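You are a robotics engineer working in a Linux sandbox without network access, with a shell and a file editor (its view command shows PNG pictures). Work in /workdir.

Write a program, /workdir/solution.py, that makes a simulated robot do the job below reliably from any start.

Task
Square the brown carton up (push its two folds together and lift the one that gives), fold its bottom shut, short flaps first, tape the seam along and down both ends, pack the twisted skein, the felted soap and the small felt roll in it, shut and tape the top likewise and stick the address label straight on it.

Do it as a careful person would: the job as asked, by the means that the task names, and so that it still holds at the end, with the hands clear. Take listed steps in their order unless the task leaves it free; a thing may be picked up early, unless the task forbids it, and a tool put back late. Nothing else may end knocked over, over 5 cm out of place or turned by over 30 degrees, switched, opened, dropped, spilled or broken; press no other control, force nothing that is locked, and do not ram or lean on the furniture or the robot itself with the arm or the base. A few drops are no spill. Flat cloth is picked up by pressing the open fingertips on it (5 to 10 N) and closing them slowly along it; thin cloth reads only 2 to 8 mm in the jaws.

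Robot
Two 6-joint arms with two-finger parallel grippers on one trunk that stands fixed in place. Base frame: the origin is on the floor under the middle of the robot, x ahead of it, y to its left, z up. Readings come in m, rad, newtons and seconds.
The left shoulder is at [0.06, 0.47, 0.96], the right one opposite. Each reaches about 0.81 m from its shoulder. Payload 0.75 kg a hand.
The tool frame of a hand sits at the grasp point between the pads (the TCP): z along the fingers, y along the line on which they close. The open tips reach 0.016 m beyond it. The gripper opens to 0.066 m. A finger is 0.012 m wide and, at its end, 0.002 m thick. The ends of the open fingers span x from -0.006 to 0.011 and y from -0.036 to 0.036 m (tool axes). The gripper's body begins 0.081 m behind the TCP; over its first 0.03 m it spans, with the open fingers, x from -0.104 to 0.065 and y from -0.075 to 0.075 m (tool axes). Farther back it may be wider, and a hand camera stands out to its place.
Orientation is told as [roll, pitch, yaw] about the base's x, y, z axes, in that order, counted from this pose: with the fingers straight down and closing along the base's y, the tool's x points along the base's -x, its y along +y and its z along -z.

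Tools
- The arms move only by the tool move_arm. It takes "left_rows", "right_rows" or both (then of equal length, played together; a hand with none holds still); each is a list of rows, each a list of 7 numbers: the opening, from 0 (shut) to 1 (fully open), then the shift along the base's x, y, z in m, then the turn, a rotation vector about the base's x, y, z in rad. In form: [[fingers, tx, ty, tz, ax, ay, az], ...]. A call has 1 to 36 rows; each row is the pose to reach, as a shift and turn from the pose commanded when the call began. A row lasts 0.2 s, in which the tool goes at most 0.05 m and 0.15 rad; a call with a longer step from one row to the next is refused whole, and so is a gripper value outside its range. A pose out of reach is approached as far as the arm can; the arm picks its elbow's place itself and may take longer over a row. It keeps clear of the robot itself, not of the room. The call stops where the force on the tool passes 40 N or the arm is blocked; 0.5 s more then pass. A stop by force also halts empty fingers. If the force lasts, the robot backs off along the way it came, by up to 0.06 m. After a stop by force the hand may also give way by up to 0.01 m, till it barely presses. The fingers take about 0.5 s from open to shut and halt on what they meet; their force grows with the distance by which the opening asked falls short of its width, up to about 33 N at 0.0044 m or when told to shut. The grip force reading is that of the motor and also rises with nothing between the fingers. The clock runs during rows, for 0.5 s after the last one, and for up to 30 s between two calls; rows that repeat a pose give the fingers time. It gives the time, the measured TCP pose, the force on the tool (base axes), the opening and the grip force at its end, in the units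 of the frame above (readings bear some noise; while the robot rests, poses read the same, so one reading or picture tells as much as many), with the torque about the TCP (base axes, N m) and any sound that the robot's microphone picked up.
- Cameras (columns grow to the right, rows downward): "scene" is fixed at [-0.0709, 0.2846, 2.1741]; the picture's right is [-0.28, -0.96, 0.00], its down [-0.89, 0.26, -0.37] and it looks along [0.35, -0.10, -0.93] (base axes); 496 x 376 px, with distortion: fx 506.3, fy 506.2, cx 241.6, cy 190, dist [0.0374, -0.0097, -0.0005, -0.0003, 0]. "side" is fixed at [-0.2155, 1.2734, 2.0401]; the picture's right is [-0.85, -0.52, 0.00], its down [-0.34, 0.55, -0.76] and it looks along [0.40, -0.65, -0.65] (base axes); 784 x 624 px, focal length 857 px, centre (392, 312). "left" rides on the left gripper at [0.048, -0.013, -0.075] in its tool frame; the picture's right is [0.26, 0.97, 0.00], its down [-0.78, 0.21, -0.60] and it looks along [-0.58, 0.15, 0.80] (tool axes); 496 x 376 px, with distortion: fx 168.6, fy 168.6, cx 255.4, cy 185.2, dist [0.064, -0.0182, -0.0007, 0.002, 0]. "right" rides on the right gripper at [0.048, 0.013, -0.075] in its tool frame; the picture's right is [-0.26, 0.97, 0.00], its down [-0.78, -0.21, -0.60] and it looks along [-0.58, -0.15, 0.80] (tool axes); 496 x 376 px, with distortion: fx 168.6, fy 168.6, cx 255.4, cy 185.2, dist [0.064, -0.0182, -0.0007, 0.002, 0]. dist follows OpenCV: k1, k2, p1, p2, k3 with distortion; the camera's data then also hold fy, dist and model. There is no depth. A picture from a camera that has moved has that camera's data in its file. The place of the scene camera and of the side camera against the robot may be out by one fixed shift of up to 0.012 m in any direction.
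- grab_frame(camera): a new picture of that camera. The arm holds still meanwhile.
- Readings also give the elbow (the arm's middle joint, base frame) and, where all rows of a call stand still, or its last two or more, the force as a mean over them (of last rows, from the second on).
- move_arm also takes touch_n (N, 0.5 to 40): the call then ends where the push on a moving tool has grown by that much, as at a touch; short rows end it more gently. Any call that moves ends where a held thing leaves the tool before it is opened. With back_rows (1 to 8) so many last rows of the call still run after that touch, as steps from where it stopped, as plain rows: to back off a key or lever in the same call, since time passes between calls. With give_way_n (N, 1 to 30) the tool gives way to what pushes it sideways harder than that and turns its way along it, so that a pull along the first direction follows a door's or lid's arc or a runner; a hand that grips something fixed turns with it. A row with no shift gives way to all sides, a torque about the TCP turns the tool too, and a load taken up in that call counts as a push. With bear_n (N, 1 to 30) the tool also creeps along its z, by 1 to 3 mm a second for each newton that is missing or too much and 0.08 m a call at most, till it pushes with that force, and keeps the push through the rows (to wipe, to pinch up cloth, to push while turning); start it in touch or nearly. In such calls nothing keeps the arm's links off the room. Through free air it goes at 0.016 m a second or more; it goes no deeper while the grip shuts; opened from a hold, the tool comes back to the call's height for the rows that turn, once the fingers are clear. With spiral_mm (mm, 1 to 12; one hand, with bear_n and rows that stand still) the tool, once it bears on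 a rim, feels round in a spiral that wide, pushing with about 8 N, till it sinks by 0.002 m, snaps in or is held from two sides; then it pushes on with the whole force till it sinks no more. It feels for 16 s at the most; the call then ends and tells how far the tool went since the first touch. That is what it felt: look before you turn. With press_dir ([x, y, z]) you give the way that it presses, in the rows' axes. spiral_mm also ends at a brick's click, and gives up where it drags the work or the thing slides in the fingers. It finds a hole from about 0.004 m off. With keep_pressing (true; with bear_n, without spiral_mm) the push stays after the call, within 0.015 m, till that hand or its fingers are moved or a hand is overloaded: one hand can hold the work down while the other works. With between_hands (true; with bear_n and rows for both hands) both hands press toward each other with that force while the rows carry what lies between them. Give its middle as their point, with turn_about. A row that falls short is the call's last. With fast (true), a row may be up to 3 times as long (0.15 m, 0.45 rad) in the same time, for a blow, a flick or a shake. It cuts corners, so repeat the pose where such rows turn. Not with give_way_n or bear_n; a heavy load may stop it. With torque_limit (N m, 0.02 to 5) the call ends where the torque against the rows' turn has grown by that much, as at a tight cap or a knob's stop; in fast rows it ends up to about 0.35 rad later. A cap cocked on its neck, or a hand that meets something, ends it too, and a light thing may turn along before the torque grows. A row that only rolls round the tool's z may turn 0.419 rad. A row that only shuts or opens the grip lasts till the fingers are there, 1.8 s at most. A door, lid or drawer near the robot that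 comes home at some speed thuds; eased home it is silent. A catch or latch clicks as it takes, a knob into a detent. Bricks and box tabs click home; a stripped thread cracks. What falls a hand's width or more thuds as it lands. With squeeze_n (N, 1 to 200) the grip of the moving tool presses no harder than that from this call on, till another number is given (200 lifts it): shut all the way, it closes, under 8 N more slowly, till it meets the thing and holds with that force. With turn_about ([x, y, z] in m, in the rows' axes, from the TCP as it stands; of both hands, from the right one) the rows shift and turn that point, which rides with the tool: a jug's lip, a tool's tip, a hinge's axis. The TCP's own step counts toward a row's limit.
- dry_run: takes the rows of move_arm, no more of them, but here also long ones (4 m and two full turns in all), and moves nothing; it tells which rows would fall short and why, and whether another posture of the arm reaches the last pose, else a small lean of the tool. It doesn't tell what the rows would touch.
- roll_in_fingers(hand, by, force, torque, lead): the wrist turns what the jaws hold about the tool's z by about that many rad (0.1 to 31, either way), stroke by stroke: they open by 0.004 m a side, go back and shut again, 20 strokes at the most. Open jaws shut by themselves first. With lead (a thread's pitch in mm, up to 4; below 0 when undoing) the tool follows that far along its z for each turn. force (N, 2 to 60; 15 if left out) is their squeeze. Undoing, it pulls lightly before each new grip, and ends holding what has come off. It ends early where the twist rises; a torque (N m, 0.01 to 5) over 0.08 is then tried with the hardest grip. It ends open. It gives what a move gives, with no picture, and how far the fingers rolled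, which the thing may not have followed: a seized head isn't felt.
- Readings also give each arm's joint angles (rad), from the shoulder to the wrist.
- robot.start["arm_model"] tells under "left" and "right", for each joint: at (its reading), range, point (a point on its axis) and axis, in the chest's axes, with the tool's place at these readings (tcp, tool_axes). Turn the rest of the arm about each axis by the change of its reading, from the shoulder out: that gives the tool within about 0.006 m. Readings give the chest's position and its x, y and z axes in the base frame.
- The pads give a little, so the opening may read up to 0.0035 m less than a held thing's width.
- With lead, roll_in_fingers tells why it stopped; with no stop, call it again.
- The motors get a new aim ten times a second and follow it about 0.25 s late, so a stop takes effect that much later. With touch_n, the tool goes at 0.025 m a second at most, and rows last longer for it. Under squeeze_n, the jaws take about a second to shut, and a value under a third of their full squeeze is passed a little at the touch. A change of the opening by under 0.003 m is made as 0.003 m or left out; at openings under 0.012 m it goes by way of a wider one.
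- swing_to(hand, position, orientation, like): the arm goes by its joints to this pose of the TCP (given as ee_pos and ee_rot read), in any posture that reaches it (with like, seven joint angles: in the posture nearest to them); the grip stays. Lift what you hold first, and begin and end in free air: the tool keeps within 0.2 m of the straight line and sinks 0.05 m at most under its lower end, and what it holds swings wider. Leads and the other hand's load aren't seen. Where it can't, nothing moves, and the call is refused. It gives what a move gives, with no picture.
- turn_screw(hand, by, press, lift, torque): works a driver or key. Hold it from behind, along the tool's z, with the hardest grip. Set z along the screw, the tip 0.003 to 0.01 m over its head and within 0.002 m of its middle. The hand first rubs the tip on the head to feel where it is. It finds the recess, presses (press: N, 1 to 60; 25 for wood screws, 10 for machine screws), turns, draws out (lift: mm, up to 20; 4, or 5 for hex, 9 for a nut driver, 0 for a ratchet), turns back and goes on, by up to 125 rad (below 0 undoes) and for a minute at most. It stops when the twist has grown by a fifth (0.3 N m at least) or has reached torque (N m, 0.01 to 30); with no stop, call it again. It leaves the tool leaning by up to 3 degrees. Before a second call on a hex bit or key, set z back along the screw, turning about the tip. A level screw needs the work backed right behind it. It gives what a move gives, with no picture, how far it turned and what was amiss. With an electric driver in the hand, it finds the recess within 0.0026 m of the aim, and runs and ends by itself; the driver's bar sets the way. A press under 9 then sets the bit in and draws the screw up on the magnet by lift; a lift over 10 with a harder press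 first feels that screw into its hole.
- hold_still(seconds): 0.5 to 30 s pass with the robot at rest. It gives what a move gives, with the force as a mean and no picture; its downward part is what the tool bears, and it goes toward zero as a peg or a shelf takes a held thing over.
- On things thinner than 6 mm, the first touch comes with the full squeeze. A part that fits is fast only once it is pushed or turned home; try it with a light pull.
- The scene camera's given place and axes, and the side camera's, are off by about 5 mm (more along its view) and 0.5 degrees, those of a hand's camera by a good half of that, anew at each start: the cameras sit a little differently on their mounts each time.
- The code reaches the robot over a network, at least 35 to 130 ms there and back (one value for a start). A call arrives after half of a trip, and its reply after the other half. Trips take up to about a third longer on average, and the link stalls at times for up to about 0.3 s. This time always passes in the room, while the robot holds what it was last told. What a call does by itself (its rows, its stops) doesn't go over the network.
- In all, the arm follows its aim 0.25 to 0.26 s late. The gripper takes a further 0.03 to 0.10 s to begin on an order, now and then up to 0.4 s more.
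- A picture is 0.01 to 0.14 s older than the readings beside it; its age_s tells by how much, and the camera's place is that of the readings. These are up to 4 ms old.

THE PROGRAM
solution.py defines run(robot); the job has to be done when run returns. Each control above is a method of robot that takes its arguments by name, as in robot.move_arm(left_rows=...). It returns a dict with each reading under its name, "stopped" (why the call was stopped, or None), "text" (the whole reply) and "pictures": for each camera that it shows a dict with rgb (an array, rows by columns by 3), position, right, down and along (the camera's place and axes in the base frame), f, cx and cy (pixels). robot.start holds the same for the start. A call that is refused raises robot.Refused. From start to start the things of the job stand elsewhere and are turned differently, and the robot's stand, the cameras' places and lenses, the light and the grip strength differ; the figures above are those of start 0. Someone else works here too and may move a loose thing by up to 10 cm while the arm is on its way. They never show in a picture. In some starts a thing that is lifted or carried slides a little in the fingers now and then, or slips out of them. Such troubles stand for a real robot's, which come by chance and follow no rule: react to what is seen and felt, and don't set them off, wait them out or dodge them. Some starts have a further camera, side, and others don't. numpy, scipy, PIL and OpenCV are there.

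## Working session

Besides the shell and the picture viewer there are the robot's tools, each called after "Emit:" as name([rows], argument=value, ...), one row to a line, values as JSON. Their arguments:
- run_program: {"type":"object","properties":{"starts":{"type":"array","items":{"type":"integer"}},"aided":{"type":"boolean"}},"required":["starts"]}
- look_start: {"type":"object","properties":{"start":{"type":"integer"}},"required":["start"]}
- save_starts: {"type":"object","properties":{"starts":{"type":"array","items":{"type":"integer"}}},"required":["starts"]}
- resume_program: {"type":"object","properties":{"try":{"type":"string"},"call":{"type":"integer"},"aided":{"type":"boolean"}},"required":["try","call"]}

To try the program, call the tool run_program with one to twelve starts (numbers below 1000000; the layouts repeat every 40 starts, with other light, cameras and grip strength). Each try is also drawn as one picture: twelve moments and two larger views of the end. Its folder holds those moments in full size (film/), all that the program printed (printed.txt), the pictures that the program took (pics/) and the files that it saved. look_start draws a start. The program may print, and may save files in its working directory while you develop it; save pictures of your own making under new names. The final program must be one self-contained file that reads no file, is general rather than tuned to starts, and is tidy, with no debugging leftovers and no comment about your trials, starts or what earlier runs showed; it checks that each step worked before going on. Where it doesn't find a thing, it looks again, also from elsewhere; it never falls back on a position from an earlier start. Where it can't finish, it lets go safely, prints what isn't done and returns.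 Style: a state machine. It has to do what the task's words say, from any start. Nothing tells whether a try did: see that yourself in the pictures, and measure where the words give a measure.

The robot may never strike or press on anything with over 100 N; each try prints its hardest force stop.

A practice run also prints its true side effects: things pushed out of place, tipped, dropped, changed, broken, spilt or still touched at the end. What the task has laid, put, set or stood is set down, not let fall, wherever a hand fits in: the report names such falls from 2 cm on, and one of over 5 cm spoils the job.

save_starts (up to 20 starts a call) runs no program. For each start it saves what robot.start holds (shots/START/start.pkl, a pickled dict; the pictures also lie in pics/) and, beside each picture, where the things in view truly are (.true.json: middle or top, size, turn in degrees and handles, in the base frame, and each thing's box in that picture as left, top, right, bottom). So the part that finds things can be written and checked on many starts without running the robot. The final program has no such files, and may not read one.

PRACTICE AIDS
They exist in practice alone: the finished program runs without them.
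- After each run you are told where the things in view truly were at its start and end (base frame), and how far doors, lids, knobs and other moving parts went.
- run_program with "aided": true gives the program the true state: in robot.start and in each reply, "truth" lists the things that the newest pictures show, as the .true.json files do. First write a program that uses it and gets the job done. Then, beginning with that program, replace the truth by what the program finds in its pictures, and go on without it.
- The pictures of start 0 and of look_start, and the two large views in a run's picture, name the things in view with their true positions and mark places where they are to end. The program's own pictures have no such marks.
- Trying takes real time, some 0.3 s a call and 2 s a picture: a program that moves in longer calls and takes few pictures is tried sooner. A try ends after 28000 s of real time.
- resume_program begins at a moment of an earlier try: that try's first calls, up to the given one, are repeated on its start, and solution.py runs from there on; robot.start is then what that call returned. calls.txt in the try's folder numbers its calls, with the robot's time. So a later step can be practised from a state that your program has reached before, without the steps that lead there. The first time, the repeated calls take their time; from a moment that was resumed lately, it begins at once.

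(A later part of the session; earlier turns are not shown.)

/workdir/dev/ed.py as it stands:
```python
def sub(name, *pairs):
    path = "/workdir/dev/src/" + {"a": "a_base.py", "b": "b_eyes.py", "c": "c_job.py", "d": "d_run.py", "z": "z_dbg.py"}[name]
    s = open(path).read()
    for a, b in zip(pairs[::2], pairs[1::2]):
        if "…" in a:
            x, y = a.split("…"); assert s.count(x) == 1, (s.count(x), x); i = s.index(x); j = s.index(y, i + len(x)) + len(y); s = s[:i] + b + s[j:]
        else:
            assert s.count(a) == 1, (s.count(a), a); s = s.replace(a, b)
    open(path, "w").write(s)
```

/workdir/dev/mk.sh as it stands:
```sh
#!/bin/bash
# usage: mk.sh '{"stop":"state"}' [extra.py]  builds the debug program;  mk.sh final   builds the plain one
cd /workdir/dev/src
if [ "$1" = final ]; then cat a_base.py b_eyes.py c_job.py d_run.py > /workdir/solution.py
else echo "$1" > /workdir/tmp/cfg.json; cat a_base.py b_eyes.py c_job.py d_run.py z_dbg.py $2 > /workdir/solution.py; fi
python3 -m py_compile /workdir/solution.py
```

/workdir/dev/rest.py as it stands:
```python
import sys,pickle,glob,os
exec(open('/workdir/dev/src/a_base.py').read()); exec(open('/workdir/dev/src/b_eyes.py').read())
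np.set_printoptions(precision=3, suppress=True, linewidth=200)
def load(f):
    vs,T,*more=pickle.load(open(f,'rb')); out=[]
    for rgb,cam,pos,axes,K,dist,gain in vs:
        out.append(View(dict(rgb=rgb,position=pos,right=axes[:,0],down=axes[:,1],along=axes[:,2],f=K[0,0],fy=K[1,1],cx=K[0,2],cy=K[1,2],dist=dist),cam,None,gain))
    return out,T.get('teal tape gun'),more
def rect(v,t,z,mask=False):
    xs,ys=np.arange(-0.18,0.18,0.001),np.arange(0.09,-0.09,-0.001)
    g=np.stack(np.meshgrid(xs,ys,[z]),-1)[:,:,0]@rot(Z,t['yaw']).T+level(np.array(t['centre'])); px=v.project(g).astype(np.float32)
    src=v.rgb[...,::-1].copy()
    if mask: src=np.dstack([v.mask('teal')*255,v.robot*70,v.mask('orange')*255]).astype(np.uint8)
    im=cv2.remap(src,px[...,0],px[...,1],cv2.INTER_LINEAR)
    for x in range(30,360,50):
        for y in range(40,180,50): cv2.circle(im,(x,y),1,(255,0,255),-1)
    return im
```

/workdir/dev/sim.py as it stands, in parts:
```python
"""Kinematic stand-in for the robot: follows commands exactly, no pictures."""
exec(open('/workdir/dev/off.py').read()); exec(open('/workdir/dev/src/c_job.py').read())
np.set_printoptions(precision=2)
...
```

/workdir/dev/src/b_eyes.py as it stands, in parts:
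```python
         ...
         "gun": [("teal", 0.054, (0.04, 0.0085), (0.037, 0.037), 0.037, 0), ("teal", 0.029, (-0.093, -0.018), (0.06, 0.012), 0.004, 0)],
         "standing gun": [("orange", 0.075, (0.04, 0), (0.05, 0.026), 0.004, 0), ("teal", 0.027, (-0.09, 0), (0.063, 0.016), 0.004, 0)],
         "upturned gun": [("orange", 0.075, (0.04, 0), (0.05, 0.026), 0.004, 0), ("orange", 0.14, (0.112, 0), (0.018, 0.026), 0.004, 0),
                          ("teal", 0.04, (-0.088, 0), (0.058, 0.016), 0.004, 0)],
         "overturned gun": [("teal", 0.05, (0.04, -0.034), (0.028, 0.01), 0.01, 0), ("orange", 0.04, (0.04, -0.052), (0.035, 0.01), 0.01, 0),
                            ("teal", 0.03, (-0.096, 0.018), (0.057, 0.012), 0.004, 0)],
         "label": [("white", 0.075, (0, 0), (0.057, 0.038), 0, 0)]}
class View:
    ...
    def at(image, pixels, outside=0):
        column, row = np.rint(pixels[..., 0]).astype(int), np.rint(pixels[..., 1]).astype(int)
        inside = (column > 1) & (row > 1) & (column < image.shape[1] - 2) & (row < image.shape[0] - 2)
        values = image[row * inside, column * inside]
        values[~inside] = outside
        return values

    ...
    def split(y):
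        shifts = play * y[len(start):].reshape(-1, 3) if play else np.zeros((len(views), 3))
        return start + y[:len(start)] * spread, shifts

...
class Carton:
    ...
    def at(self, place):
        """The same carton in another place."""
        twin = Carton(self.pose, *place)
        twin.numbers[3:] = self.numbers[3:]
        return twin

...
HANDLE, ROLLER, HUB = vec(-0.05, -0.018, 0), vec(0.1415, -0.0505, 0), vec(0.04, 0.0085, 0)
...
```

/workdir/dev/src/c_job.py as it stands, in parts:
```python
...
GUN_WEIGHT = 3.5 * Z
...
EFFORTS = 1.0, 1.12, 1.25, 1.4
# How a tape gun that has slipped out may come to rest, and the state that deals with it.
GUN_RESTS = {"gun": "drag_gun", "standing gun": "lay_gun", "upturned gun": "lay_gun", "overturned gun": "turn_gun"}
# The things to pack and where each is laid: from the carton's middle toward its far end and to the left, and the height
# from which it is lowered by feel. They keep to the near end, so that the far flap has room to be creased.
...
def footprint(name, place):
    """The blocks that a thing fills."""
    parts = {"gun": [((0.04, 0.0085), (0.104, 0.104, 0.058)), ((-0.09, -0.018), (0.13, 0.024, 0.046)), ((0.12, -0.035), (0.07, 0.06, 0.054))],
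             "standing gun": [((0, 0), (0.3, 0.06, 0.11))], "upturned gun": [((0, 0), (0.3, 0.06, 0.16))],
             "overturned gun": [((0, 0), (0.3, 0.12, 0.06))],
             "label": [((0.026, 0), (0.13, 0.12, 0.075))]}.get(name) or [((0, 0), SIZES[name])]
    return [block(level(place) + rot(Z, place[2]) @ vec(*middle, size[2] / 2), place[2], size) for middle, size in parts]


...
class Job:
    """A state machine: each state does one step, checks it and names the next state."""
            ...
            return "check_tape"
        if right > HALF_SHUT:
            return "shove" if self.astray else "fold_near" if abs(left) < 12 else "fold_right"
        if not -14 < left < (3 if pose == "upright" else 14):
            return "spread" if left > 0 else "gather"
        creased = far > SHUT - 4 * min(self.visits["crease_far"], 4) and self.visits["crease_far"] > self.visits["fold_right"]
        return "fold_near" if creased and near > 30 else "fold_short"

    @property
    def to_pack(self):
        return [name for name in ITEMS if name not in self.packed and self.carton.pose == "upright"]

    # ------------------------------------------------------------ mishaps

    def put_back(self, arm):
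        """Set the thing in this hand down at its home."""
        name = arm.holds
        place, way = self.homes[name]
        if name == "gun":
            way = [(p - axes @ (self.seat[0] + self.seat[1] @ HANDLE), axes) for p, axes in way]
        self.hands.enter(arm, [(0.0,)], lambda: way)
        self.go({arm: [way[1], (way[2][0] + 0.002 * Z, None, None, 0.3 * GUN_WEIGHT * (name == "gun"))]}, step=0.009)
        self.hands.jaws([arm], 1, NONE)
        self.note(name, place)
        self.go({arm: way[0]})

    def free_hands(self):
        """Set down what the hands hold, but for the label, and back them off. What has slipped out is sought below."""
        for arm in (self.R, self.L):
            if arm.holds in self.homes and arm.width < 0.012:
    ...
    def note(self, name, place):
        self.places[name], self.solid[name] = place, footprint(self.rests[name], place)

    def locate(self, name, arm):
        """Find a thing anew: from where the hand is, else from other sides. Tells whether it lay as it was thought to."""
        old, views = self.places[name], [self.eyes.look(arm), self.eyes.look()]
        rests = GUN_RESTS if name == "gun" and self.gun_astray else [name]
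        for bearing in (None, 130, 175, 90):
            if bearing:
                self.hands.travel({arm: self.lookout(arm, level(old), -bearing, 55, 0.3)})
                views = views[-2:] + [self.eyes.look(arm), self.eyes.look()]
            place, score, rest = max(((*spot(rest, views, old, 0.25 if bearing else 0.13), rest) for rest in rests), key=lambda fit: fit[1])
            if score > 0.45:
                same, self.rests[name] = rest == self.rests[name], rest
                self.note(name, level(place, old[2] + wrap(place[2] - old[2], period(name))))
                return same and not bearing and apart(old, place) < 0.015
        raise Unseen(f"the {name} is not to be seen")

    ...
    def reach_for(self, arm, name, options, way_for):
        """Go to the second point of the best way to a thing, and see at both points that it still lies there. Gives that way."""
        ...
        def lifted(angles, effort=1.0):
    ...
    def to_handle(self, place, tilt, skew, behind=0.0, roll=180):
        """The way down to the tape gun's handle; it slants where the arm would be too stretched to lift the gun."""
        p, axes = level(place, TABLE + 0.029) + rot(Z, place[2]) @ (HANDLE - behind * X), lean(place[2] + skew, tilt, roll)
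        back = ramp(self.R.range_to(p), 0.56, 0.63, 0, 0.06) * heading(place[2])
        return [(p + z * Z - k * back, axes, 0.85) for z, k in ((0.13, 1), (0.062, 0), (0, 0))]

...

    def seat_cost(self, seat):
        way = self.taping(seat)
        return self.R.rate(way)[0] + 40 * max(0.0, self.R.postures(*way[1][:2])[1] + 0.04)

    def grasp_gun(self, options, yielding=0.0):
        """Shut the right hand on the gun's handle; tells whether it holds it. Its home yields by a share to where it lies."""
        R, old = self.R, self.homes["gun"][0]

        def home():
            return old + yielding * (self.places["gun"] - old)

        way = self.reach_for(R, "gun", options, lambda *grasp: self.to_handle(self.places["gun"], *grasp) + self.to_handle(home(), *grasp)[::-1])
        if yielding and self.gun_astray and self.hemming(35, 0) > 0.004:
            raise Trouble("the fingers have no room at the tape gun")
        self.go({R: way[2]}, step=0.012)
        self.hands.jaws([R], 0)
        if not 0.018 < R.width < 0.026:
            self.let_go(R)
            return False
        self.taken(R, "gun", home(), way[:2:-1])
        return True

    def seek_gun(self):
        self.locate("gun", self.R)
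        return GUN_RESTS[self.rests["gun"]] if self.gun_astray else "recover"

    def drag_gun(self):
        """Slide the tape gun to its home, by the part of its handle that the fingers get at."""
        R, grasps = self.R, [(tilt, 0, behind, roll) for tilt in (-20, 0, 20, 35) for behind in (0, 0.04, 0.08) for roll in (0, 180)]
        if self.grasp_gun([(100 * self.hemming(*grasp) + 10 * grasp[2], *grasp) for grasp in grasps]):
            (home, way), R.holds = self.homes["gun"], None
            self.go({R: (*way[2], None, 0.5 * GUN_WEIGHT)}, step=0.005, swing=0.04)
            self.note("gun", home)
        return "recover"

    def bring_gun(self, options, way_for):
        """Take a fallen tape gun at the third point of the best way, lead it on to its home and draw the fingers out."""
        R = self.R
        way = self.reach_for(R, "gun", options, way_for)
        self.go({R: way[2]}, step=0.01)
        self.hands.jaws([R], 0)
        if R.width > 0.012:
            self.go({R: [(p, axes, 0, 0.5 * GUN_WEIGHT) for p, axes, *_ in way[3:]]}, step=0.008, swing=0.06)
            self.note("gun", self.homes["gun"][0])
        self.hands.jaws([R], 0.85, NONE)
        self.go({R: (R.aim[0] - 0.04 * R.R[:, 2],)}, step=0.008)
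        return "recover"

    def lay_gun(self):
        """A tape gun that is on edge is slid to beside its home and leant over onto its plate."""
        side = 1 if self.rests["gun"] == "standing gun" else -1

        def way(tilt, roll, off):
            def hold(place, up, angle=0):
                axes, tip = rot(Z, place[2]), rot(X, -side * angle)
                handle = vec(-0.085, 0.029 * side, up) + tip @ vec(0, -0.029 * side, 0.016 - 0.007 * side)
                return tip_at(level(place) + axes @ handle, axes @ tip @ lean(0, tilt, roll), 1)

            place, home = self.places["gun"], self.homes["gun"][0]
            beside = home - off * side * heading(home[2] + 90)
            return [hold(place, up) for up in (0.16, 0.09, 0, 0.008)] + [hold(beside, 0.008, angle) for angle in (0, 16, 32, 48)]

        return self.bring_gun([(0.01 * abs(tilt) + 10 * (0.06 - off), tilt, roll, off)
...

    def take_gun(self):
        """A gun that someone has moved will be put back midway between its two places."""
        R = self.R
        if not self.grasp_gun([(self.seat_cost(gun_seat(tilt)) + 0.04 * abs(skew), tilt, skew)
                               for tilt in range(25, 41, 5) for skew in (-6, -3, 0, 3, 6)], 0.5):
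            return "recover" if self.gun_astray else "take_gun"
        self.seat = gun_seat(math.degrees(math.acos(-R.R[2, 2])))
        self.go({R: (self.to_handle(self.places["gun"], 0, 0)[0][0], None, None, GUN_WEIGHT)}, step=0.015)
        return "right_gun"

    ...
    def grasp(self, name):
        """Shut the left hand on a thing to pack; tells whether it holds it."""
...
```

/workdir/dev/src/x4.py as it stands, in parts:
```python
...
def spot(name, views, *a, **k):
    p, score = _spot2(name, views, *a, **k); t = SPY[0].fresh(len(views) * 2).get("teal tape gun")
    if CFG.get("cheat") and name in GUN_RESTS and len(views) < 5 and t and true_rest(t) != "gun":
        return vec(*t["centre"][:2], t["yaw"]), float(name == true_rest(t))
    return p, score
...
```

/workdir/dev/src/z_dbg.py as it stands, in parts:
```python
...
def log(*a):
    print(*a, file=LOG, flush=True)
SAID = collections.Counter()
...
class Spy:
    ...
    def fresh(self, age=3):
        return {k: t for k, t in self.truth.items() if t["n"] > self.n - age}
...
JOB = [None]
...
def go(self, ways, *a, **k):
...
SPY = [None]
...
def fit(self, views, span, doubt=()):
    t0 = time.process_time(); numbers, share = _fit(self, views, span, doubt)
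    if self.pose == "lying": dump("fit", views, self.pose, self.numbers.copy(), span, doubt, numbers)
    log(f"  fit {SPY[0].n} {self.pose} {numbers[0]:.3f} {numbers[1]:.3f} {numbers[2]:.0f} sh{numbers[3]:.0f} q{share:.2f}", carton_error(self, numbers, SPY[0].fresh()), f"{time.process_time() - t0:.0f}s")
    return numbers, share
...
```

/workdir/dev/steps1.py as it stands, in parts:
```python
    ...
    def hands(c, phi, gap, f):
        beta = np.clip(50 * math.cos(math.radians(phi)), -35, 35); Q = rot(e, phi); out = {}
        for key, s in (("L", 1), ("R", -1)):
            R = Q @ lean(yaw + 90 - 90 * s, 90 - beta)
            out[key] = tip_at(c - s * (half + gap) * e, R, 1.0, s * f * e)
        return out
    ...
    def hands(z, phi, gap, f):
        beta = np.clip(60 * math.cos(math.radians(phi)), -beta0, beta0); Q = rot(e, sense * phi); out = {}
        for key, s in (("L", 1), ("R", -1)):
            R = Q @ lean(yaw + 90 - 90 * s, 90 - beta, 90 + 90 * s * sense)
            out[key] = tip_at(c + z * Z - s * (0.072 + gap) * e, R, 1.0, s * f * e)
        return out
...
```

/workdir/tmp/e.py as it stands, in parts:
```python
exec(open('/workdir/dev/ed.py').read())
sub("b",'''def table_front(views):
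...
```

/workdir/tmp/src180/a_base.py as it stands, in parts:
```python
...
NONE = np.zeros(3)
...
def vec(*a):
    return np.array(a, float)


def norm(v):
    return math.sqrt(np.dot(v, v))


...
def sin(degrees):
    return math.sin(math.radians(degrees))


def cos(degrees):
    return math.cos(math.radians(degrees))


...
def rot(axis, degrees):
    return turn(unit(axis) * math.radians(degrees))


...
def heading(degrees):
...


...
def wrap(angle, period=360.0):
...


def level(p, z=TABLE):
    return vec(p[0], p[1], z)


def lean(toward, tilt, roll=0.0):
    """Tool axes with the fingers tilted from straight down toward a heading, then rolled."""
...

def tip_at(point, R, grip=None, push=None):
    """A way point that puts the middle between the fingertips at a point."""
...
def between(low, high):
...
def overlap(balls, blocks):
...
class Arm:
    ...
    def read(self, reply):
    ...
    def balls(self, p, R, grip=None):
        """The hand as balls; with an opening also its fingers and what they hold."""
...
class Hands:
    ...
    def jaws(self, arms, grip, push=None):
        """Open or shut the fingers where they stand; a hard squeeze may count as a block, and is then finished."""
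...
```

View /workdir/tmp/a.png

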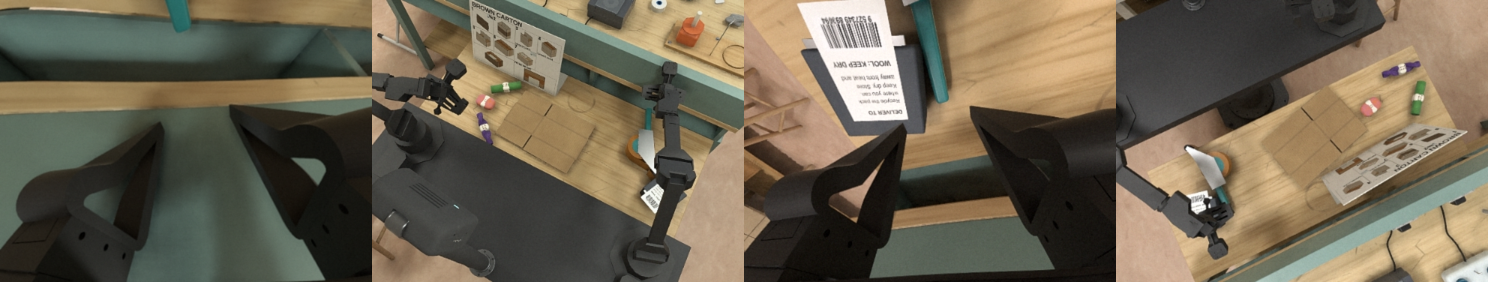

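```bash
cd /workdir; python3 - <<'E'
exec(open('/workdir/dev/ed.py').read())
sub("b",'''[("teal", 0.05, (0.04, -0.034), (0.028, 0.01), 0.01, 0), ("orange", 0.04, (0.04, -0.052), (0.035, 0.01), 0.01, 0),
                            ("teal", 0.03, (-0.096, 0.018), (0.057, 0.012), 0.004, 0)],''',
'''[("teal", 0.05, (0.055, -0.07), (0.028, 0.01), 0.01, 0), ("orange", 0.04, (0.055, -0.088), (0.035, 0.01), 0.01, 0),
                            ("teal", 0.03, (-0.081, -0.018), (0.057, 0.012), 0.004, 0)],''')
sub("c",'''"overturned gun": [((0, 0), (0.3, 0.12, 0.06))]''','''"overturned gun": [((0.015, -0.036), (0.3, 0.12, 0.06))]''')
s=open('/workdir/dev/src/c_job.py').read()
a=s.index("    @property\n    def gun_astray"); b=s.index("    def seat_cost")
s=s[:a]+'''    @property
    def gun_off(self):
        return norm((self.places["gun"] - self.homes["gun"][0]) * vec(1, 1, 0.0015))

    @property
    def gun_astray(self):
        return self.rests["gun"] != "gun" or self.gun_off > 0.02

    def hemming(self, way):
        """How deep the hand at the gun's handle, fingers and all, would reach into what stands around."""
        bench = between((self.front + 0.42, -1, 0), (1, 1, 0.89))
        return overlap(self.R.balls(*way[2][:3]), self.solid["label"] + self.solid.get("carton", []) + [bench])

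'''+s[b:]
s=s.replace('self.hemming(35, 0) > 0.004','self.hemming(self.to_handle(self.places["gun"], 35, 0)) > 0.004')
a=s.index("    def seek_gun(self"); b=s.index("    def take_gun(self):")
s=s[:a]+'''    def seek_gun(self):
        """Look where and how a tape gun that is astray has come to rest."""
        self.locate("gun", self.R)
        if self.rests["gun"] == "overturned gun" and self.gun_off > 0.04:
            return "drag_gun"
        return GUN_RESTS[self.rests["gun"]] if self.gun_astray else "recover"

    def drag_gun(self):
        """Slide the tape gun to its home, by the part of its handle that the fingers get at. For a wide turn it is lifted."""
        R, grasps = self.R, [(tilt, 0, behind, roll) for tilt in (-35, -20, 0, 20, 35) for behind in (0, 0.04, 0.08) for roll in (0, 180)]
        if self.grasp_gun([(100 * self.hemming(self.to_handle(self.places["gun"], *grasp)) + 10 * grasp[2], *grasp) for grasp in grasps]):
            (home, way), R.holds = self.homes["gun"], None
            if abs(wrap(home[2] - self.places["gun"][2])) > 45:
                self.go({R: [(p + 0.1 * Z, axes, None, GUN_WEIGHT) for p, axes in (R.aim, way[2])]}, step=0.008, swing=0.06)
            self.go({R: (*way[2], None, 0.5 * GUN_WEIGHT)}, step=0.005, swing=0.04)
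            self.note("gun", home)
        return "recover"

    def upend_gun(self, options, way_for):
        """Take the tape gun at the third point of the best way, lead it along the rest and draw the fingers out."""
        R = self.R
        way = self.reach_for(R, "gun", [(dislike + 100 * self.hemming(way_for(*grasp)), *grasp) for dislike, *grasp in options], way_for)
        self.go({R: way[2]}, step=0.007)
        self.hands.jaws([R], 0)
        if R.width > 0.012:
            self.go({R: [(p, axes, 0, 0.5 * GUN_WEIGHT) for p, axes, *_ in way[3:]]}, step=0.008, swing=0.06)
            self.note("gun", self.homes["gun"][0])
        self.hands.jaws([R], 0.85, NONE)
        self.go({R: (R.aim[0] - 0.04 * R.R[:, 2],)}, step=0.008)
        return "recover"

    def lay_gun(self):
        """A tape gun that is on edge is slid to beside its home and leant over onto its plate."""
        side = 1 if self.rests["gun"] == "standing gun" else -1

        def way(tilt, roll, off):
            def hold(place, up, angle=0):
                axes, tip = rot(Z, place[2]), rot(X, -side * angle)
                handle = vec(-0.085, 0.029 * side, up) + tip @ vec(0, -0.029 * side, 0.016 - 0.007 * side)
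                return tip_at(level(place) + axes @ handle, axes @ tip @ lean(0, tilt, roll), 1)

            place, home = self.places["gun"], self.homes["gun"][0]
            beside = home - off * side * heading(home[2] + 90)
            return [hold(place, up) for up in (0.16, 0.09, 0, 0.008)] + [hold(beside, 0.008, angle) for angle in (0, 16, 32, 48)]

        return self.upend_gun([(0.01 * abs(tilt) + 10 * (0.06 - off), tilt, roll, off)
                               for tilt in (-30, -15, 0, 15, 30) for roll in (0, 180) for off in (0.06, 0.03, 0)], way)

    def turn_gun(self):
        """A tape gun on its wrong side is lifted by the end of its handle till it hangs, spun half round and laid down again."""
        def way(tilt, roll, sense):
            def hold(forward, up, slant=0, spin=0):
                place = self.places["gun"]
                return level(place) + rot(Z, place[2]) @ (HANDLE + vec(forward - 0.06, 0, up)), lean(place[2], slant, roll + sense * spin), 0.85

            arc = [(0.28 * (1 - cos(angle)), 0.027 + 0.28 * sin(angle), tilt) for angle in (0, 20, 40, 60)]
            return ([hold(0, up, tilt) for up in (0.16, 0.09)] + [hold(*point) for point in arc]
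                    + [hold(0.1, 0.31, 0, spin) for spin in (0, 90, 180)] + [hold(*point, 180) for point in arc[::-1]])

        return self.upend_gun([(0.05 * (45 - tilt), tilt, roll, sense) for tilt in (45, 35) for roll in (0, 180) for sense in (1, -1)], way)

'''+s[b:]
open('/workdir/dev/src/c_job.py','w').write(s)
x=open('/workdir/dev/src/x4.py').read()
x=x.replace(''' and t and true_rest(t) != "gun":
        return vec(*t["centre"][:2], t["yaw"]), float''',''' and t and JOB[0].gun_astray:
        return vec(*t["centre"][:2], t["yaw"]) - (name == "overturned gun") * rot(Z, t["yaw"]) @ vec(0.015, -0.036, 0), float''')
x+='''
_print = print
def print(*a, **k):
    if k or not isinstance(a[0], str) or "_gun: " not in a[0]: return _print(*a, **k)
    SAID[a[0][:22]] += 1
    if SAID[a[0][:22]] < 2: _print(a[0][:90])
'''
open('/workdir/dev/src/x4.py','w').write(x)
E
cat >> dev/rest.py <<'E'
RESTS=["gun","standing gun","upturned gun","overturned gun"]
def true_rest(t):
    return "gun" if t.get("tilt", 0) < 45 else "overturned gun" if t["tilt"] > 135 else "standing gun" if t["handles"][0][2] - t["centre"][2] < -0.0205 else "upturned gun"
def cases(pats,most=4):
    seen=collections.Counter()
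    for f in sorted(sum((glob.glob(f'/workdir/runs/{p}/spot*.pkl') for p in pats),[])):
        vs,T,name,a,p=pickle.load(open(f,'rb')); t=T.get('teal tape gun')
        if name!='gun' or not t or len(vs)<2: continue
        key=(f.split('/')[-2],*np.round(t['centre'],2)); seen[key]+=1
        if seen[key]<=(most if true_rest(t)!='gun' or t.get('tilt',0)>3 else 2): yield f
def judge(f):
    v,t,(name,a,p)=load(f); r=true_rest(t)
    fits=[spot(n,v,*a) for n in RESTS]
    true=vec(*t["centre"][:2], t["yaw"]) - (r == "overturned gun") * rot(Z, t["yaw"]) @ vec(0.015, -0.036, 0)
    e=fits[RESTS.index(r)][0]-true
    return r,np.array([x[1] for x in fits]),(round(1000*norm(e[:2])),round(wrap(e[2]))),np.abs(true[:2]-a[0][:2]).max()<a[1],len(v)
E
python3 - <<'E'
exec(open('/workdir/dev/rest.py').read())
np.set_printoptions(precision=2)
n=collections.Counter()
for f in cases(['188_*','189_*','173_*','174_*']):
    r,s,e,inside,k=judge(f); i=RESTS.index(r); m=s[i]-np.delete(s,i).max(); n[r]+=1
    if m<0.1 or s[i]<0.45 or e[0]>15: print(f[14:].replace('start','').replace('spot','')[:-4],r[:4],s,*e,'' if inside else 'out',k)
print(n)
E
```

```text
173_179/281 stan [0.25 0.51 0.43 0.35] 10 -5  2
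173_179/288 stan [0.23 0.5  0.37 0.45] 9 -5  4
173_179/291 stan [0.22 0.48 0.33 0.42] 11 -5  4
173_179/306 stan [0.21 0.51 0.38 0.41] 10 -7  4
173_179/342 stan [0.12 0.39 0.38 0.29] 15 2  2
173_179/345 stan [0.11 0.41 0.37 0.29] 14 1  4
173_179/348 stan [0.16 0.48 0.4  0.32] 13 0  4
173_179/351 stan [0.2  0.47 0.49 0.34] 13 1  4
174_179/281 stan [0.24 0.5  0.42 0.35] 10 -5  2
174_179/288 stan [0.24 0.5  0.37 0.45] 10 -6  4
174_179/291 stan [0.23 0.48 0.34 0.43] 12 -5  4
174_179/301 gun [0.56 0.25 0.2  0.52] 13 1  2
188_0/035 gun [0.54 0.28 0.22 0.48] 10 0  2
188_0/058 over [0.24 0.23 0.22 0.41] 12 2  4
188_0/061 over [0.2  0.22 0.21 0.39] 11 3  4
188_0/064 over [0.18 0.23 0.22 0.41] 10 3  4
188_3/055 uptu [0.27 0.65 0.57 0.5 ] 3 4  2
188_3/058 uptu [0.3  0.67 0.64 0.47] 2 2  2
188_3/072 uptu [0.3  0.71 0.66 0.51] 1 2  2
188_3/075 uptu [0.28 0.67 0.64 0.46] 2 1  2
188_3/091 uptu [0.27 0.7  0.64 0.47] 2 3  2
188_3/094 uptu [0.28 0.67 0.65 0.44] 2 2  2
188_3/108 uptu [0.3  0.66 0.61 0.47] 2 6  2
188_3/111 uptu [0.29 0.66 0.65 0.44] 3 4  2
188_3/125 uptu [0.28 0.65 0.6  0.51] 3 6  2
188_3/128 uptu [0.28 0.68 0.66 0.47] 3 4  2
188_3/142 uptu [0.29 0.64 0.58 0.5 ] 5 7  2
188_3/145 uptu [0.3  0.65 0.62 0.47] 5 4  2
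188_39/061 over [0.32 0.29 0.24 0.44] 5 0 out 4
188_39/064 over [0.3  0.29 0.25 0.37] 48 178 out 4
188_39/075 over [0.15 0.17 0.15 0.27] 194 152 out 2
189_0/035 gun [0.54 0.28 0.22 0.48] 11 0  2
189_0/055 gun [0.45 0.18 0.15 0.39] 10 -1  2
189_0/058 gun [0.46 0.28 0.23 0.41] 13 -1  2
189_0/070 gun [0.53 0.29 0.24 0.46] 11 -1  2
189_0/083 uptu [0.26 0.57 0.55 0.48] 18 2  2
189_0/086 uptu [0.29 0.7  0.64 0.47] 14 0  2
189_0/099 gun [0.47 0.18 0.15 0.38] 11 -1  2
189_0/102 gun [0.48 0.26 0.22 0.41] 10 3  2
189_0/114 gun [0.54 0.28 0.23 0.44] 11 -1  2
189_0/127 gun [0.19 0.08 0.21 0.43] 13 2  2
189_0/130 gun [0.22 0.15 0.2  0.45] 181 172  4
189_0/133 gun [0.32 0.3  0.3  0.34] 12 6  2
189_0/136 gun [0.35 0.28 0.28 0.38] 11 5  4
189_12/034 gun [0.56 0.32 0.25 0.51] 2 -1  2
189_12/054 over [0.21 0.16 0.18 0.37] 167 -179 out 4
189_12/057 over [0.16 0.18 0.15 0.37] 3 0  2
189_12/074 gun [0.26 0.19 0.13 0.48] 8 0  2
189_12/112 gun [0.29 0.23 0.15 0.52] 9 1  2
189_12/115 gun [0.55 0.37 0.3  0.55] 3 0  2
189_12/136 gun [0.57 0.32 0.26 0.52] 2 -1  2
189_12/149 over [0.14 0.11 0.18 0.3 ] 51 33 out 2
189_21/050 over [0.28 0.29 0.25 0.44] 31 -3 out 2
189_5/116 uptu [0.29 0.7  0.67 0.55] 1 2  2
189_5/119 uptu [0.31 0.75 0.7  0.47] 3 0  2
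Counter({'gun': 44, 'overturned gun': 32, 'standing gun': 24, 'upturned gun': 16})
```

```bash
cd /workdir; python3 - <<'E'
exec(open('/workdir/dev/ed.py').read())
sub("b",'''"standing gun": [("orange", 0.075, (0.04, 0), (0.05, 0.026), 0.004, 0), ("teal", 0.027, (-0.09, 0), (0.063, 0.016), 0.004, 0)],''',
'''"standing gun": [("orange", 0.08, (0.04, 0), (0.05, 0.026), 0.004, 0), ("orange", 0.02, (0.138, 0), (0.018, 0.026), 0.004, 0),
                          ("teal", 0.027, (-0.09, 0), (0.063, 0.016), 0.004, 0)],''')
E
cat > dev/rest2.py <<'E'
exec(open('/workdir/dev/rest.py').read())
np.set_printoptions(precision=2)
W=np.array([1,1.1,1.1,0.85]); n=collections.Counter(); M=collections.defaultdict(list)
for f in cases(sys.argv[1:]):
    r,s,e,inside,k=judge(f); i=RESTS.index(r); w=s*W; m=w[i]-np.delete(w,i).max(); M[r].append((s[i],m))
    if m<0.03 and s[np.argmax(w)]>0.33: print(f[14:].replace('start','').replace('spot','')[:-4],r[:4],s,*e,'' if inside else 'out',k)
for r in M: print(r,len(M[r]),np.percentile(M[r],[10,25,50],axis=0).T.tolist().__repr__()[:0],*np.percentile(M[r],[10,25,50],axis=0).T)
E
python3 dev/rest2.py '188_*' '189_*' '173_*' '174_*'
```

```text
173_179/342 stan [0.12 0.3  0.38 0.29] 18 2  2
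173_179/345 stan [0.11 0.33 0.37 0.29] 17 3  4
173_179/348 stan [0.16 0.37 0.4  0.32] 15 2  4
173_179/351 stan [0.2  0.44 0.49 0.34] 197 86  4
188_3/142 uptu [0.29 0.57 0.58 0.5 ] 5 7  2
188_39/064 over [0.3  0.24 0.25 0.37] 48 178 out 4
189_0/127 gun [0.19 0.16 0.21 0.43] 13 2  2
189_0/130 gun [0.22 0.18 0.2  0.45] 181 172  4
189_0/136 gun [0.35 0.24 0.28 0.38] 11 5  4
189_12/074 gun [0.26 0.18 0.13 0.48] 8 0  2
189_12/112 gun [0.29 0.2  0.15 0.52] 9 1  2
standing gun 24  [0.39 0.47 0.51] [-0.04  0.05  0.1 ]
gun 44  [0.33 0.53 0.75] [-0.    0.13  0.31]
overturned gun 32  [0.37 0.43 0.55] [0.07 0.11 0.2 ]
upturned gun 16  [0.58 0.61 0.64] [0.03 0.04 0.06]
```

```bash
cd /workdir; python3 - <<'E'
exec(open('/workdir/dev/ed.py').read())
sub("c",'''# How a tape gun that has slipped out may come to rest, and the state that deals with it.
GUN_RESTS = {"gun": "drag_gun", "standing gun": "lay_gun", "upturned gun": "lay_gun", "overturned gun": "turn_gun"}
''','''# How a tape gun that slips out may come to rest (on its plate, roller, roll or hub), and how much a likeness to that counts.
GUN_RESTS = {"gun": 1.0, "standing gun": 1.1, "upturned gun": 1.1, "overturned gun": 0.85}
''')
sub("c",'''else [name]
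        for bearing in (None, 130, 175, 90):
''','''else {name: 1.0}
        for bearing, least in ((None, 0.45), (130, 0.45), (175, 0.45), (90, 0.36 if rests is GUN_RESTS else 0.45)):
''')
sub("c",'''            place, score, rest = max(((*spot(rest, views, old, 0.25 if bearing else 0.13), rest) for rest in rests), key=lambda fit: fit[1])
            if score > 0.45:
''','''            fits = [(rest, *spot(rest, views, old, 0.25 if bearing else 0.13)) for rest in rests]
            rest, place, score = max(fits, key=lambda fit: rests[fit[0]] * fit[2])
            if score > least:
''')
sub("c",'''        if self.rests["gun"] == "overturned gun" and self.gun_off > 0.04:
            return "drag_gun"
        return GUN_RESTS[self.rests["gun"]] if self.gun_astray else "recover"
''','''        if self.rests["gun"] == "overturned gun":
            return "drag_gun" if self.gun_off > 0.04 else "turn_gun"
        return "lay_gun" if self.rests["gun"] != "gun" else "drag_gun" if self.gun_astray else "recover"
''')
x=open('/workdir/dev/src/x4.py').read()
x+='''
_seek = Job.seek_gun
def seek_gun(self):
    r = _seek(self); t = SPY[0].fresh(8).get("teal tape gun")
    log("  SEEK", self.rests["gun"], self.places["gun"], t and (true_rest(t), t["centre"], t["yaw"]))
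    if t and true_rest(t) != self.rests["gun"]: print("  WRONG", SPY[0].n, self.rests["gun"][:4], "for", true_rest(t)[:4])
    return r
Job.seek_gun = seek_gun
'''
open('/workdir/dev/src/x4.py','w').write(x)
E
dev/mk.sh '{"max":60,"lines":1,"drops":5,"stages":[0,1,1],"hide":["recover","inspect","take_gun","right_gun","seek_gun"]}' x4.py
```

```text
(no output)
```

Emit:
run_program(starts=[3,5,12], aided=true)

```text
start 3: the program ran to its end; ended at 359 s after 158 calls; force stops 8, the hardest at 60 N; side effects: none; picture: runs/190_start3/film.png
truly, at the start (base frame, m): brown carton middle [0.375, 0.128, 0.742], turned -95.0 degrees; twisted skein middle [0.245, 0.292, 0.758], turned 50.0 degrees; brown carton inside top [0.33, 0.131, 0.813], turned -95.0 degrees; felted soap middle [0.353, 0.356, 0.756], turned 91.0 degrees; small felt roll middle [0.455, 0.315, 0.759], turned 129.0 degrees; address label middle [0.299, -0.443, 0.815], turned -115.0 degrees; brown carton back wall middle [0.364, -0.012, 0.751], turned to 178.0 degrees (shut 90.0, open 0.0); brown carton back bottom flap middle [0.277, -0.005, 0.751], turned to 0.0 degrees (shut 90.0, open 0.0); brown carton back top flap middle [0.45, -0.019, 0.751], turned to 0.0 degrees (shut 90.0, open 0.0); leaflet middle [0.584, 0.32, 0.887], turned -90.0 degrees; brown carton front bottom flap middle [0.289, 0.135, 0.742], turned to 0.0 degrees (shut 90.0, open 0.0); brown carton left wall middle [0.378, 0.163, 0.748], turned to 2.0 degrees (shut 90.0, open 0.0); brown carton front top flap middle [0.461, 0.121, 0.742], turned to 0.0 degrees (shut 90.0, open 0.0); brown carton left bottom flap middle [0.295, 0.169, 0.748], turned to 0.0 degrees (shut 90.0, open 0.0); brown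 carton left top flap middle [0.46, 0.156, 0.748], turned to 0.0 degrees (shut 90.0, open 0.0); teal tape gun middle [0.451, -0.232, 0.769], turned 23.0 degrees
truly, at the end (base frame, m): brown carton middle [0.371, 0.153, 0.742], turned -95.0 degrees; twisted skein middle [0.245, 0.292, 0.758], turned 50.0 degrees; brown carton inside top [0.326, 0.157, 0.813], turned -95.0 degrees; felted soap middle [0.353, 0.356, 0.756], turned 91.0 degrees; small felt roll middle [0.455, 0.315, 0.759], turned 129.0 degrees; address label middle [0.299, -0.443, 0.815], turned -115.0 degrees; teal tape gun middle [0.614, -0.093, 0.769], turned 139.0 degrees; brown carton left bottom flap middle [0.292, 0.195, 0.748], turned to 0.1 degrees (shut 90.0, open 0.0); brown carton front bottom flap middle [0.285, 0.16, 0.742], turned to 0.3 degrees (shut 90.0, open 0.0); ball winder spindle middle [0.94, -0.28, 0.984], turned to 0.0 degrees (shut 0.0, open 360.0); brown carton left wall middle [0.374, 0.188, 0.748], turned to 2.0 degrees (shut 90.0, open 0.0); brown carton back top flap middle [0.444, 0.006, 0.75], turned to 0.2 degrees (shut 90.0, open 0.0)
truly, parts that move: brown carton back wall turns from 90 (shut) to 0 (open) degrees: 178 at the start, 178 to 178 on the way, 178 at the end; brown carton back bottom flap turns from 90 (shut) to 0 (open) degrees: 0 at the start, 0 to 0.2 on the way, 0.2 at the end; brown carton back top flap turns from 90 (shut) to 0 (open) degrees: 0 at the start, 0 to 0.2 on the way, 0.2 at the end; brown carton front bottom flap turns from 90 (shut) to 0 (open) degrees: 0 at the start, 0 to 0.3 on the way, 0.3 at the end; brown carton left wall turns from 90 (shut) to 0 (open) degrees: 2 at the start, 2 to 2 on the way, 2 at the end; brown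 carton front top flap turns from 90 (shut) to 0 (open) degrees: 0 at the start, 0 to 0.3 on the way, 0.3 at the end; brown carton left bottom flap turns from 90 (shut) to 0 (open) degrees: 0 at the start, 0 to 0.1 on the way, 0.1 at the end; brown carton left top flap turns from 90 (shut) to 0 (open) degrees: 0 at the start, 0 to 0.1 on the way, 0.1 at the end
home [ 0.44 -0.23 22.72] 0.16
 s1 [0.614, -0.093, 0.769] 139 t0
  choose right [-35.0, 0.0, 0.0, 0.0] [ 0.6  1.   0.6 -0.6  1.4 -1.7] 27.21
  STOP 56 in row 9 (right hand): the force on the tool passed its limit at 49 N (the reading
drag_gun: stopped in row 9 (right hand): the force on the tool passed its limit at 49 N (t
  REACH let_go:1638 right short 0.008 to [ 0.595 -0.196  0.979] q [ 0.66  0.88  0.58 -0.62  1.56 -1.75]
   end [0.614, -0.093, 0.769] 139 t0 gun
survey@0 make_room@32 drag_gun@54 drag_gun@61 drag_gun@75 drag_gun@89 drag_gun@103 drag_gun@117 drag_gun@131 drag_gun@145 -> done

start 5: the program ran to its end; ended at 698 s after 361 calls; force stops 0; side effects: none; picture: runs/190_start5/film.png
truly, at the start (base frame, m): brown carton middle [0.422, 0.247, 0.742], turned -72.0 degrees; twisted skein middle [0.352, 0.605, 0.758], turned 81.0 degrees; brown carton inside top [0.379, 0.233, 0.813], turned -72.0 degrees; felted soap middle [0.432, 0.432, 0.756], turned -76.0 degrees; small felt roll middle [0.483, 0.611, 0.759], turned 141.0 degrees; address label middle [0.499, -0.306, 0.815], turned -103.0 degrees; brown carton back bottom flap middle [0.383, 0.087, 0.751], turned to 0.0 degrees (shut 90.0, open 0.0); brown carton front bottom flap middle [0.34, 0.221, 0.742], turned to 0.0 degrees (shut 90.0, open 0.0); brown carton back wall middle [0.465, 0.114, 0.751],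 turned to 178.0 degrees (shut 90.0, open 0.0); brown carton left bottom flap middle [0.333, 0.255, 0.748], turned to 0.0 degrees (shut 90.0, open 0.0); brown carton left wall middle [0.411, 0.281, 0.748], turned to 2.0 degrees (shut 90.0, open 0.0); brown carton back top flap middle [0.547, 0.141, 0.751], turned to 0.0 degrees (shut 90.0, open 0.0); teal tape gun middle [0.539, -0.127, 0.769], turned 11.0 degrees; brown carton front top flap middle [0.504, 0.274, 0.742], turned to 0.0 degrees (shut 90.0, open 0.0); brown carton left top flap middle [0.489, 0.306, 0.748], turned to 0.0 degrees (shut 90.0, open 0.0); leaflet middle [0.638, 0.352, 0.887], turned -85.0 degrees
truly, at the end (base frame, m): brown carton middle [0.41, 0.256, 0.745], turned -67.0 degrees; twisted skein middle [0.352, 0.605, 0.758], turned 81.0 degrees; brown carton inside top [0.37, 0.236, 0.817], turned -67.0 degrees; felted soap middle [0.432, 0.432, 0.756], turned -76.0 degrees; small felt roll middle [0.483, 0.611, 0.759], turned 141.0 degrees; address label middle [0.498, -0.309, 0.815], turned -101.0 degrees; brown carton left bottom flap middle [0.32, 0.256, 0.753], turned to 0.1 degrees (shut 90.0, open 0.0); brown carton front bottom flap middle [0.33, 0.223, 0.746], turned to 0.2 degrees (shut 90.0, open 0.0); brown carton back bottom flap middle [0.384, 0.093, 0.749], turned to 0.0 degrees (shut 90.0, open 0.0); brown carton left wall middle [0.396, 0.288, 0.753], turned to 2.0 degrees (shut 90.0, open 0.0); label feeder middle [0.523, -0.314, 0.777], turned -101.0 degrees; brown carton back wall middle [0.463, 0.126, 0.749], turned to 178.0 degrees (shut 90.0, open 0.0)
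truly, parts that move: brown carton back bottom flap turns from 90 (shut) to 0 (open) degrees: 0 at the start, 0 to 0 on the way, 0 at the end; brown carton front bottom flap turns from 90 (shut) to 0 (open) degrees: 0 at the start, 0 to 0.2 on the way, 0.2 at the end; brown carton back wall turns from 90 (shut) to 0 (open) degrees: 178 at the start, 178 to 178 on the way, 178 at the end; brown carton left bottom flap turns from 90 (shut) to 0 (open) degrees: 0 at the start, 0 to 0.1 on the way, 0.1 at the end; brown carton left wall turns from 90 (shut) to 0 (open) degrees: 2 at the start, 2 to 2 on the way, 2 at the end; brown carton back top flap turns from 90 (shut) to 0 (open) degrees: 0 at the start, 0 to 0.5 on the way, 0.5 at the end; brown carton front top flap turns from 90 (shut) to 0 (open) degrees: 0 at the start, 0 to 0.6 on the way, 0.6 at the end; brown carton left top flap turns from 90 (shut) to 0 (open) degrees: 0 at the start, -0.1 to 0 on the way, -0.1 at the end
home [ 0.53 -0.13 10.26] 0.28
 s1 [0.526, -0.19, 0.769] 135 t0
   end [0.53, -0.129, 0.769] 10 t0 gun
 s1 [0.481, -0.174, 0.789] 148 t90
  choose right [0.0, 0.0, 0.06] [ 0.5  0.8  0.7  0.   1.6 -2.1] 4.10
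   end [0.534, -0.124, 0.769] 10 t0 gun
 s1 [0.606, -0.106, 0.789] -174 t90
  REACH reach_for:1339 right short 0.052 to [ 0.645 -0.122  0.86 ] q [ 0.61  1.06  0.58 -0.28  1.05 -2.57]
   end [0.537, -0.127, 0.769] 10 t0 gun
 s1 [0.454, -0.197, 0.767] -176 t176
   end [0.543, -0.12, 0.769] 8 t0 gun
 s0 None
seek_gun: the gun is not to be seen
   end None gun
survey@0 make_room@32 drag_gun@51 lay_gun@81 drag_gun@97 lay_gun@125 drag_gun@143 drag_gun@172 drag_gun@188 turn_gun@209 -> done

start 12: the program ran to its end; ended at 265 s after 163 calls; force stops 0; side effects: none; picture: runs/190_start12/film.png
truly, at the start (base frame, m): brown carton middle [0.436, 0.102, 0.742], turned -91.0 degrees; twisted skein middle [0.355, 0.396, 0.758], turned -84.0 degrees; brown carton inside top [0.391, 0.102, 0.813], turned -91.0 degrees; felted soap middle [0.487, 0.394, 0.756], turned 17.0 degrees; small felt roll middle [0.465, 0.291, 0.759], turned -164.0 degrees; address label middle [0.556, -0.432, 0.815], turned -110.0 degrees; brown carton back bottom flap middle [0.347, -0.037, 0.751], turned to 0.0 degrees (shut 90.0, open 0.0); leaflet middle [0.656, 0.356, 0.887], turned -87.0 degrees; brown carton back wall middle [0.433, -0.038, 0.751], turned to 178.0 degrees (shut 90.0, open 0.0); brown carton front bottom flap middle [0.349, 0.103, 0.742], turned to 0.0 degrees (shut 90.0, open 0.0); brown carton left bottom flap middle [0.354, 0.138, 0.748], turned to 0.0 degrees (shut 90.0, open 0.0); brown carton back top flap middle [0.52, -0.04, 0.751], turned to 0.0 degrees (shut 90.0, open 0.0); brown carton left wall middle [0.436, 0.137, 0.748], turned to 2.0 degrees (shut 90.0, open 0.0); brown carton left top flap middle [0.519, 0.135, 0.748], turned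 to 0.0 degrees (shut 90.0, open 0.0); brown carton front top flap middle [0.522, 0.1, 0.742], turned to 0.0 degrees (shut 90.0, open 0.0); teal tape gun middle [0.508, -0.246, 0.769], turned -5.0 degrees
truly, at the end (base frame, m): brown carton middle [0.438, 0.104, 0.742], turned -93.0 degrees; twisted skein middle [0.355, 0.396, 0.758], turned -84.0 degrees; brown carton inside top [0.393, 0.107, 0.814], turned -93.0 degrees; felted soap middle [0.487, 0.394, 0.756], turned 17.0 degrees; small felt roll middle [0.465, 0.291, 0.759], turned -164.0 degrees; address label middle [0.556, -0.432, 0.815], turned -110.0 degrees; brown carton back bottom flap middle [0.343, -0.031, 0.751], turned to -1.1 degrees (shut 90.0, open 0.0); brown carton back wall middle [0.43, -0.036, 0.751], turned to 178.0 degrees (shut 90.0, open 0.0); brown carton back top flap middle [0.516, -0.041, 0.75], turned to 0.2 degrees (shut 90.0, open 0.0); brown carton front bottom flap middle [0.351, 0.109, 0.742], turned to 0.8 degrees (shut 90.0, open 0.0); brown carton left bottom flap middle [0.357, 0.144, 0.748], turned to -0.5 degrees (shut 90.0, open 0.0); brown carton left wall middle [0.44, 0.139, 0.748], turned to 2.0 degrees (shut 90.0, open 0.0); brown carton front top flap middle [0.524, 0.099, 0.742], turned to -0.0 degrees (shut 90.0, open 0.0)
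truly, parts that move: brown carton back bottom flap turns from 90 (shut) to 0 (open) degrees: 0 at the start, -1.1 to 0 on the way, -1.1 at the end; brown carton back wall turns from 90 (shut) to 0 (open) degrees: 178 at the start, 178 to 178 on the way, 178 at the end; brown carton front bottom flap turns from 90 (shut) to 0 (open) degrees: 0 at the start, 0 to 0.8 on the way, 0.8 at the end; brown carton left bottom flap turns from 90 (shut) to 0 (open) degrees: 0 at the start, -0.5 to 0 on the way, -0.5 at the end; brown carton back top flap turns from 90 (shut) to 0 (open) degrees: 0 at the start, 0 to 0.2 on the way, 0.2 at the end; brown carton left wall turns from 90 (shut) to 0 (open) degrees: 2 at the start, 2 to 2 on the way, 2 at the end; brown carton left top flap turns from 90 (shut) to 0 (open) degrees: 0 at the start, 0 to 0.4 on the way, 0.4 at the end; brown carton front top flap turns from 90 (shut) to 0 (open) degrees: 0 at the start, 0 to 0 on the way, -0 at the end
home [ 0.51 -0.25 -5.6 ] 0.29
 s1 None
seek_gun: the gun is not to be seen
  REACH let_go:1638 right short 0.029 to [ 0.353 -0.071  0.984] q [ 1.02  0.83  0.58 -0.24  2.07  2.51]
   end None gun
survey@0 make_room@31 -> done
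```

```bash
cd /workdir; cp tmp/final_180.py solution.py
```

```text
(no output)
```

```bash
cd /workdir && cmp solution.py tmp/final_180.py && echo same && wc -l solution.py dev/src/*.py && for f in a_base b_eyes c_job d_run; do diff tmp/src180/$f.py dev/src/$f.py | wc -l; done
```

```text
same
  2316 solution.py
   560 dev/src/a_base.py
   573 dev/src/b_eyes.py
  1219 dev/src/c_job.py
     6 dev/src/d_run.py
    16 dev/src/t1.py
    23 dev/src/x1.py
    17 dev/src/x2.py
     9 dev/src/x3.py
    66 dev/src/x4.py
   192 dev/src/z_dbg.py
  4997 total
0
14
158
0
```

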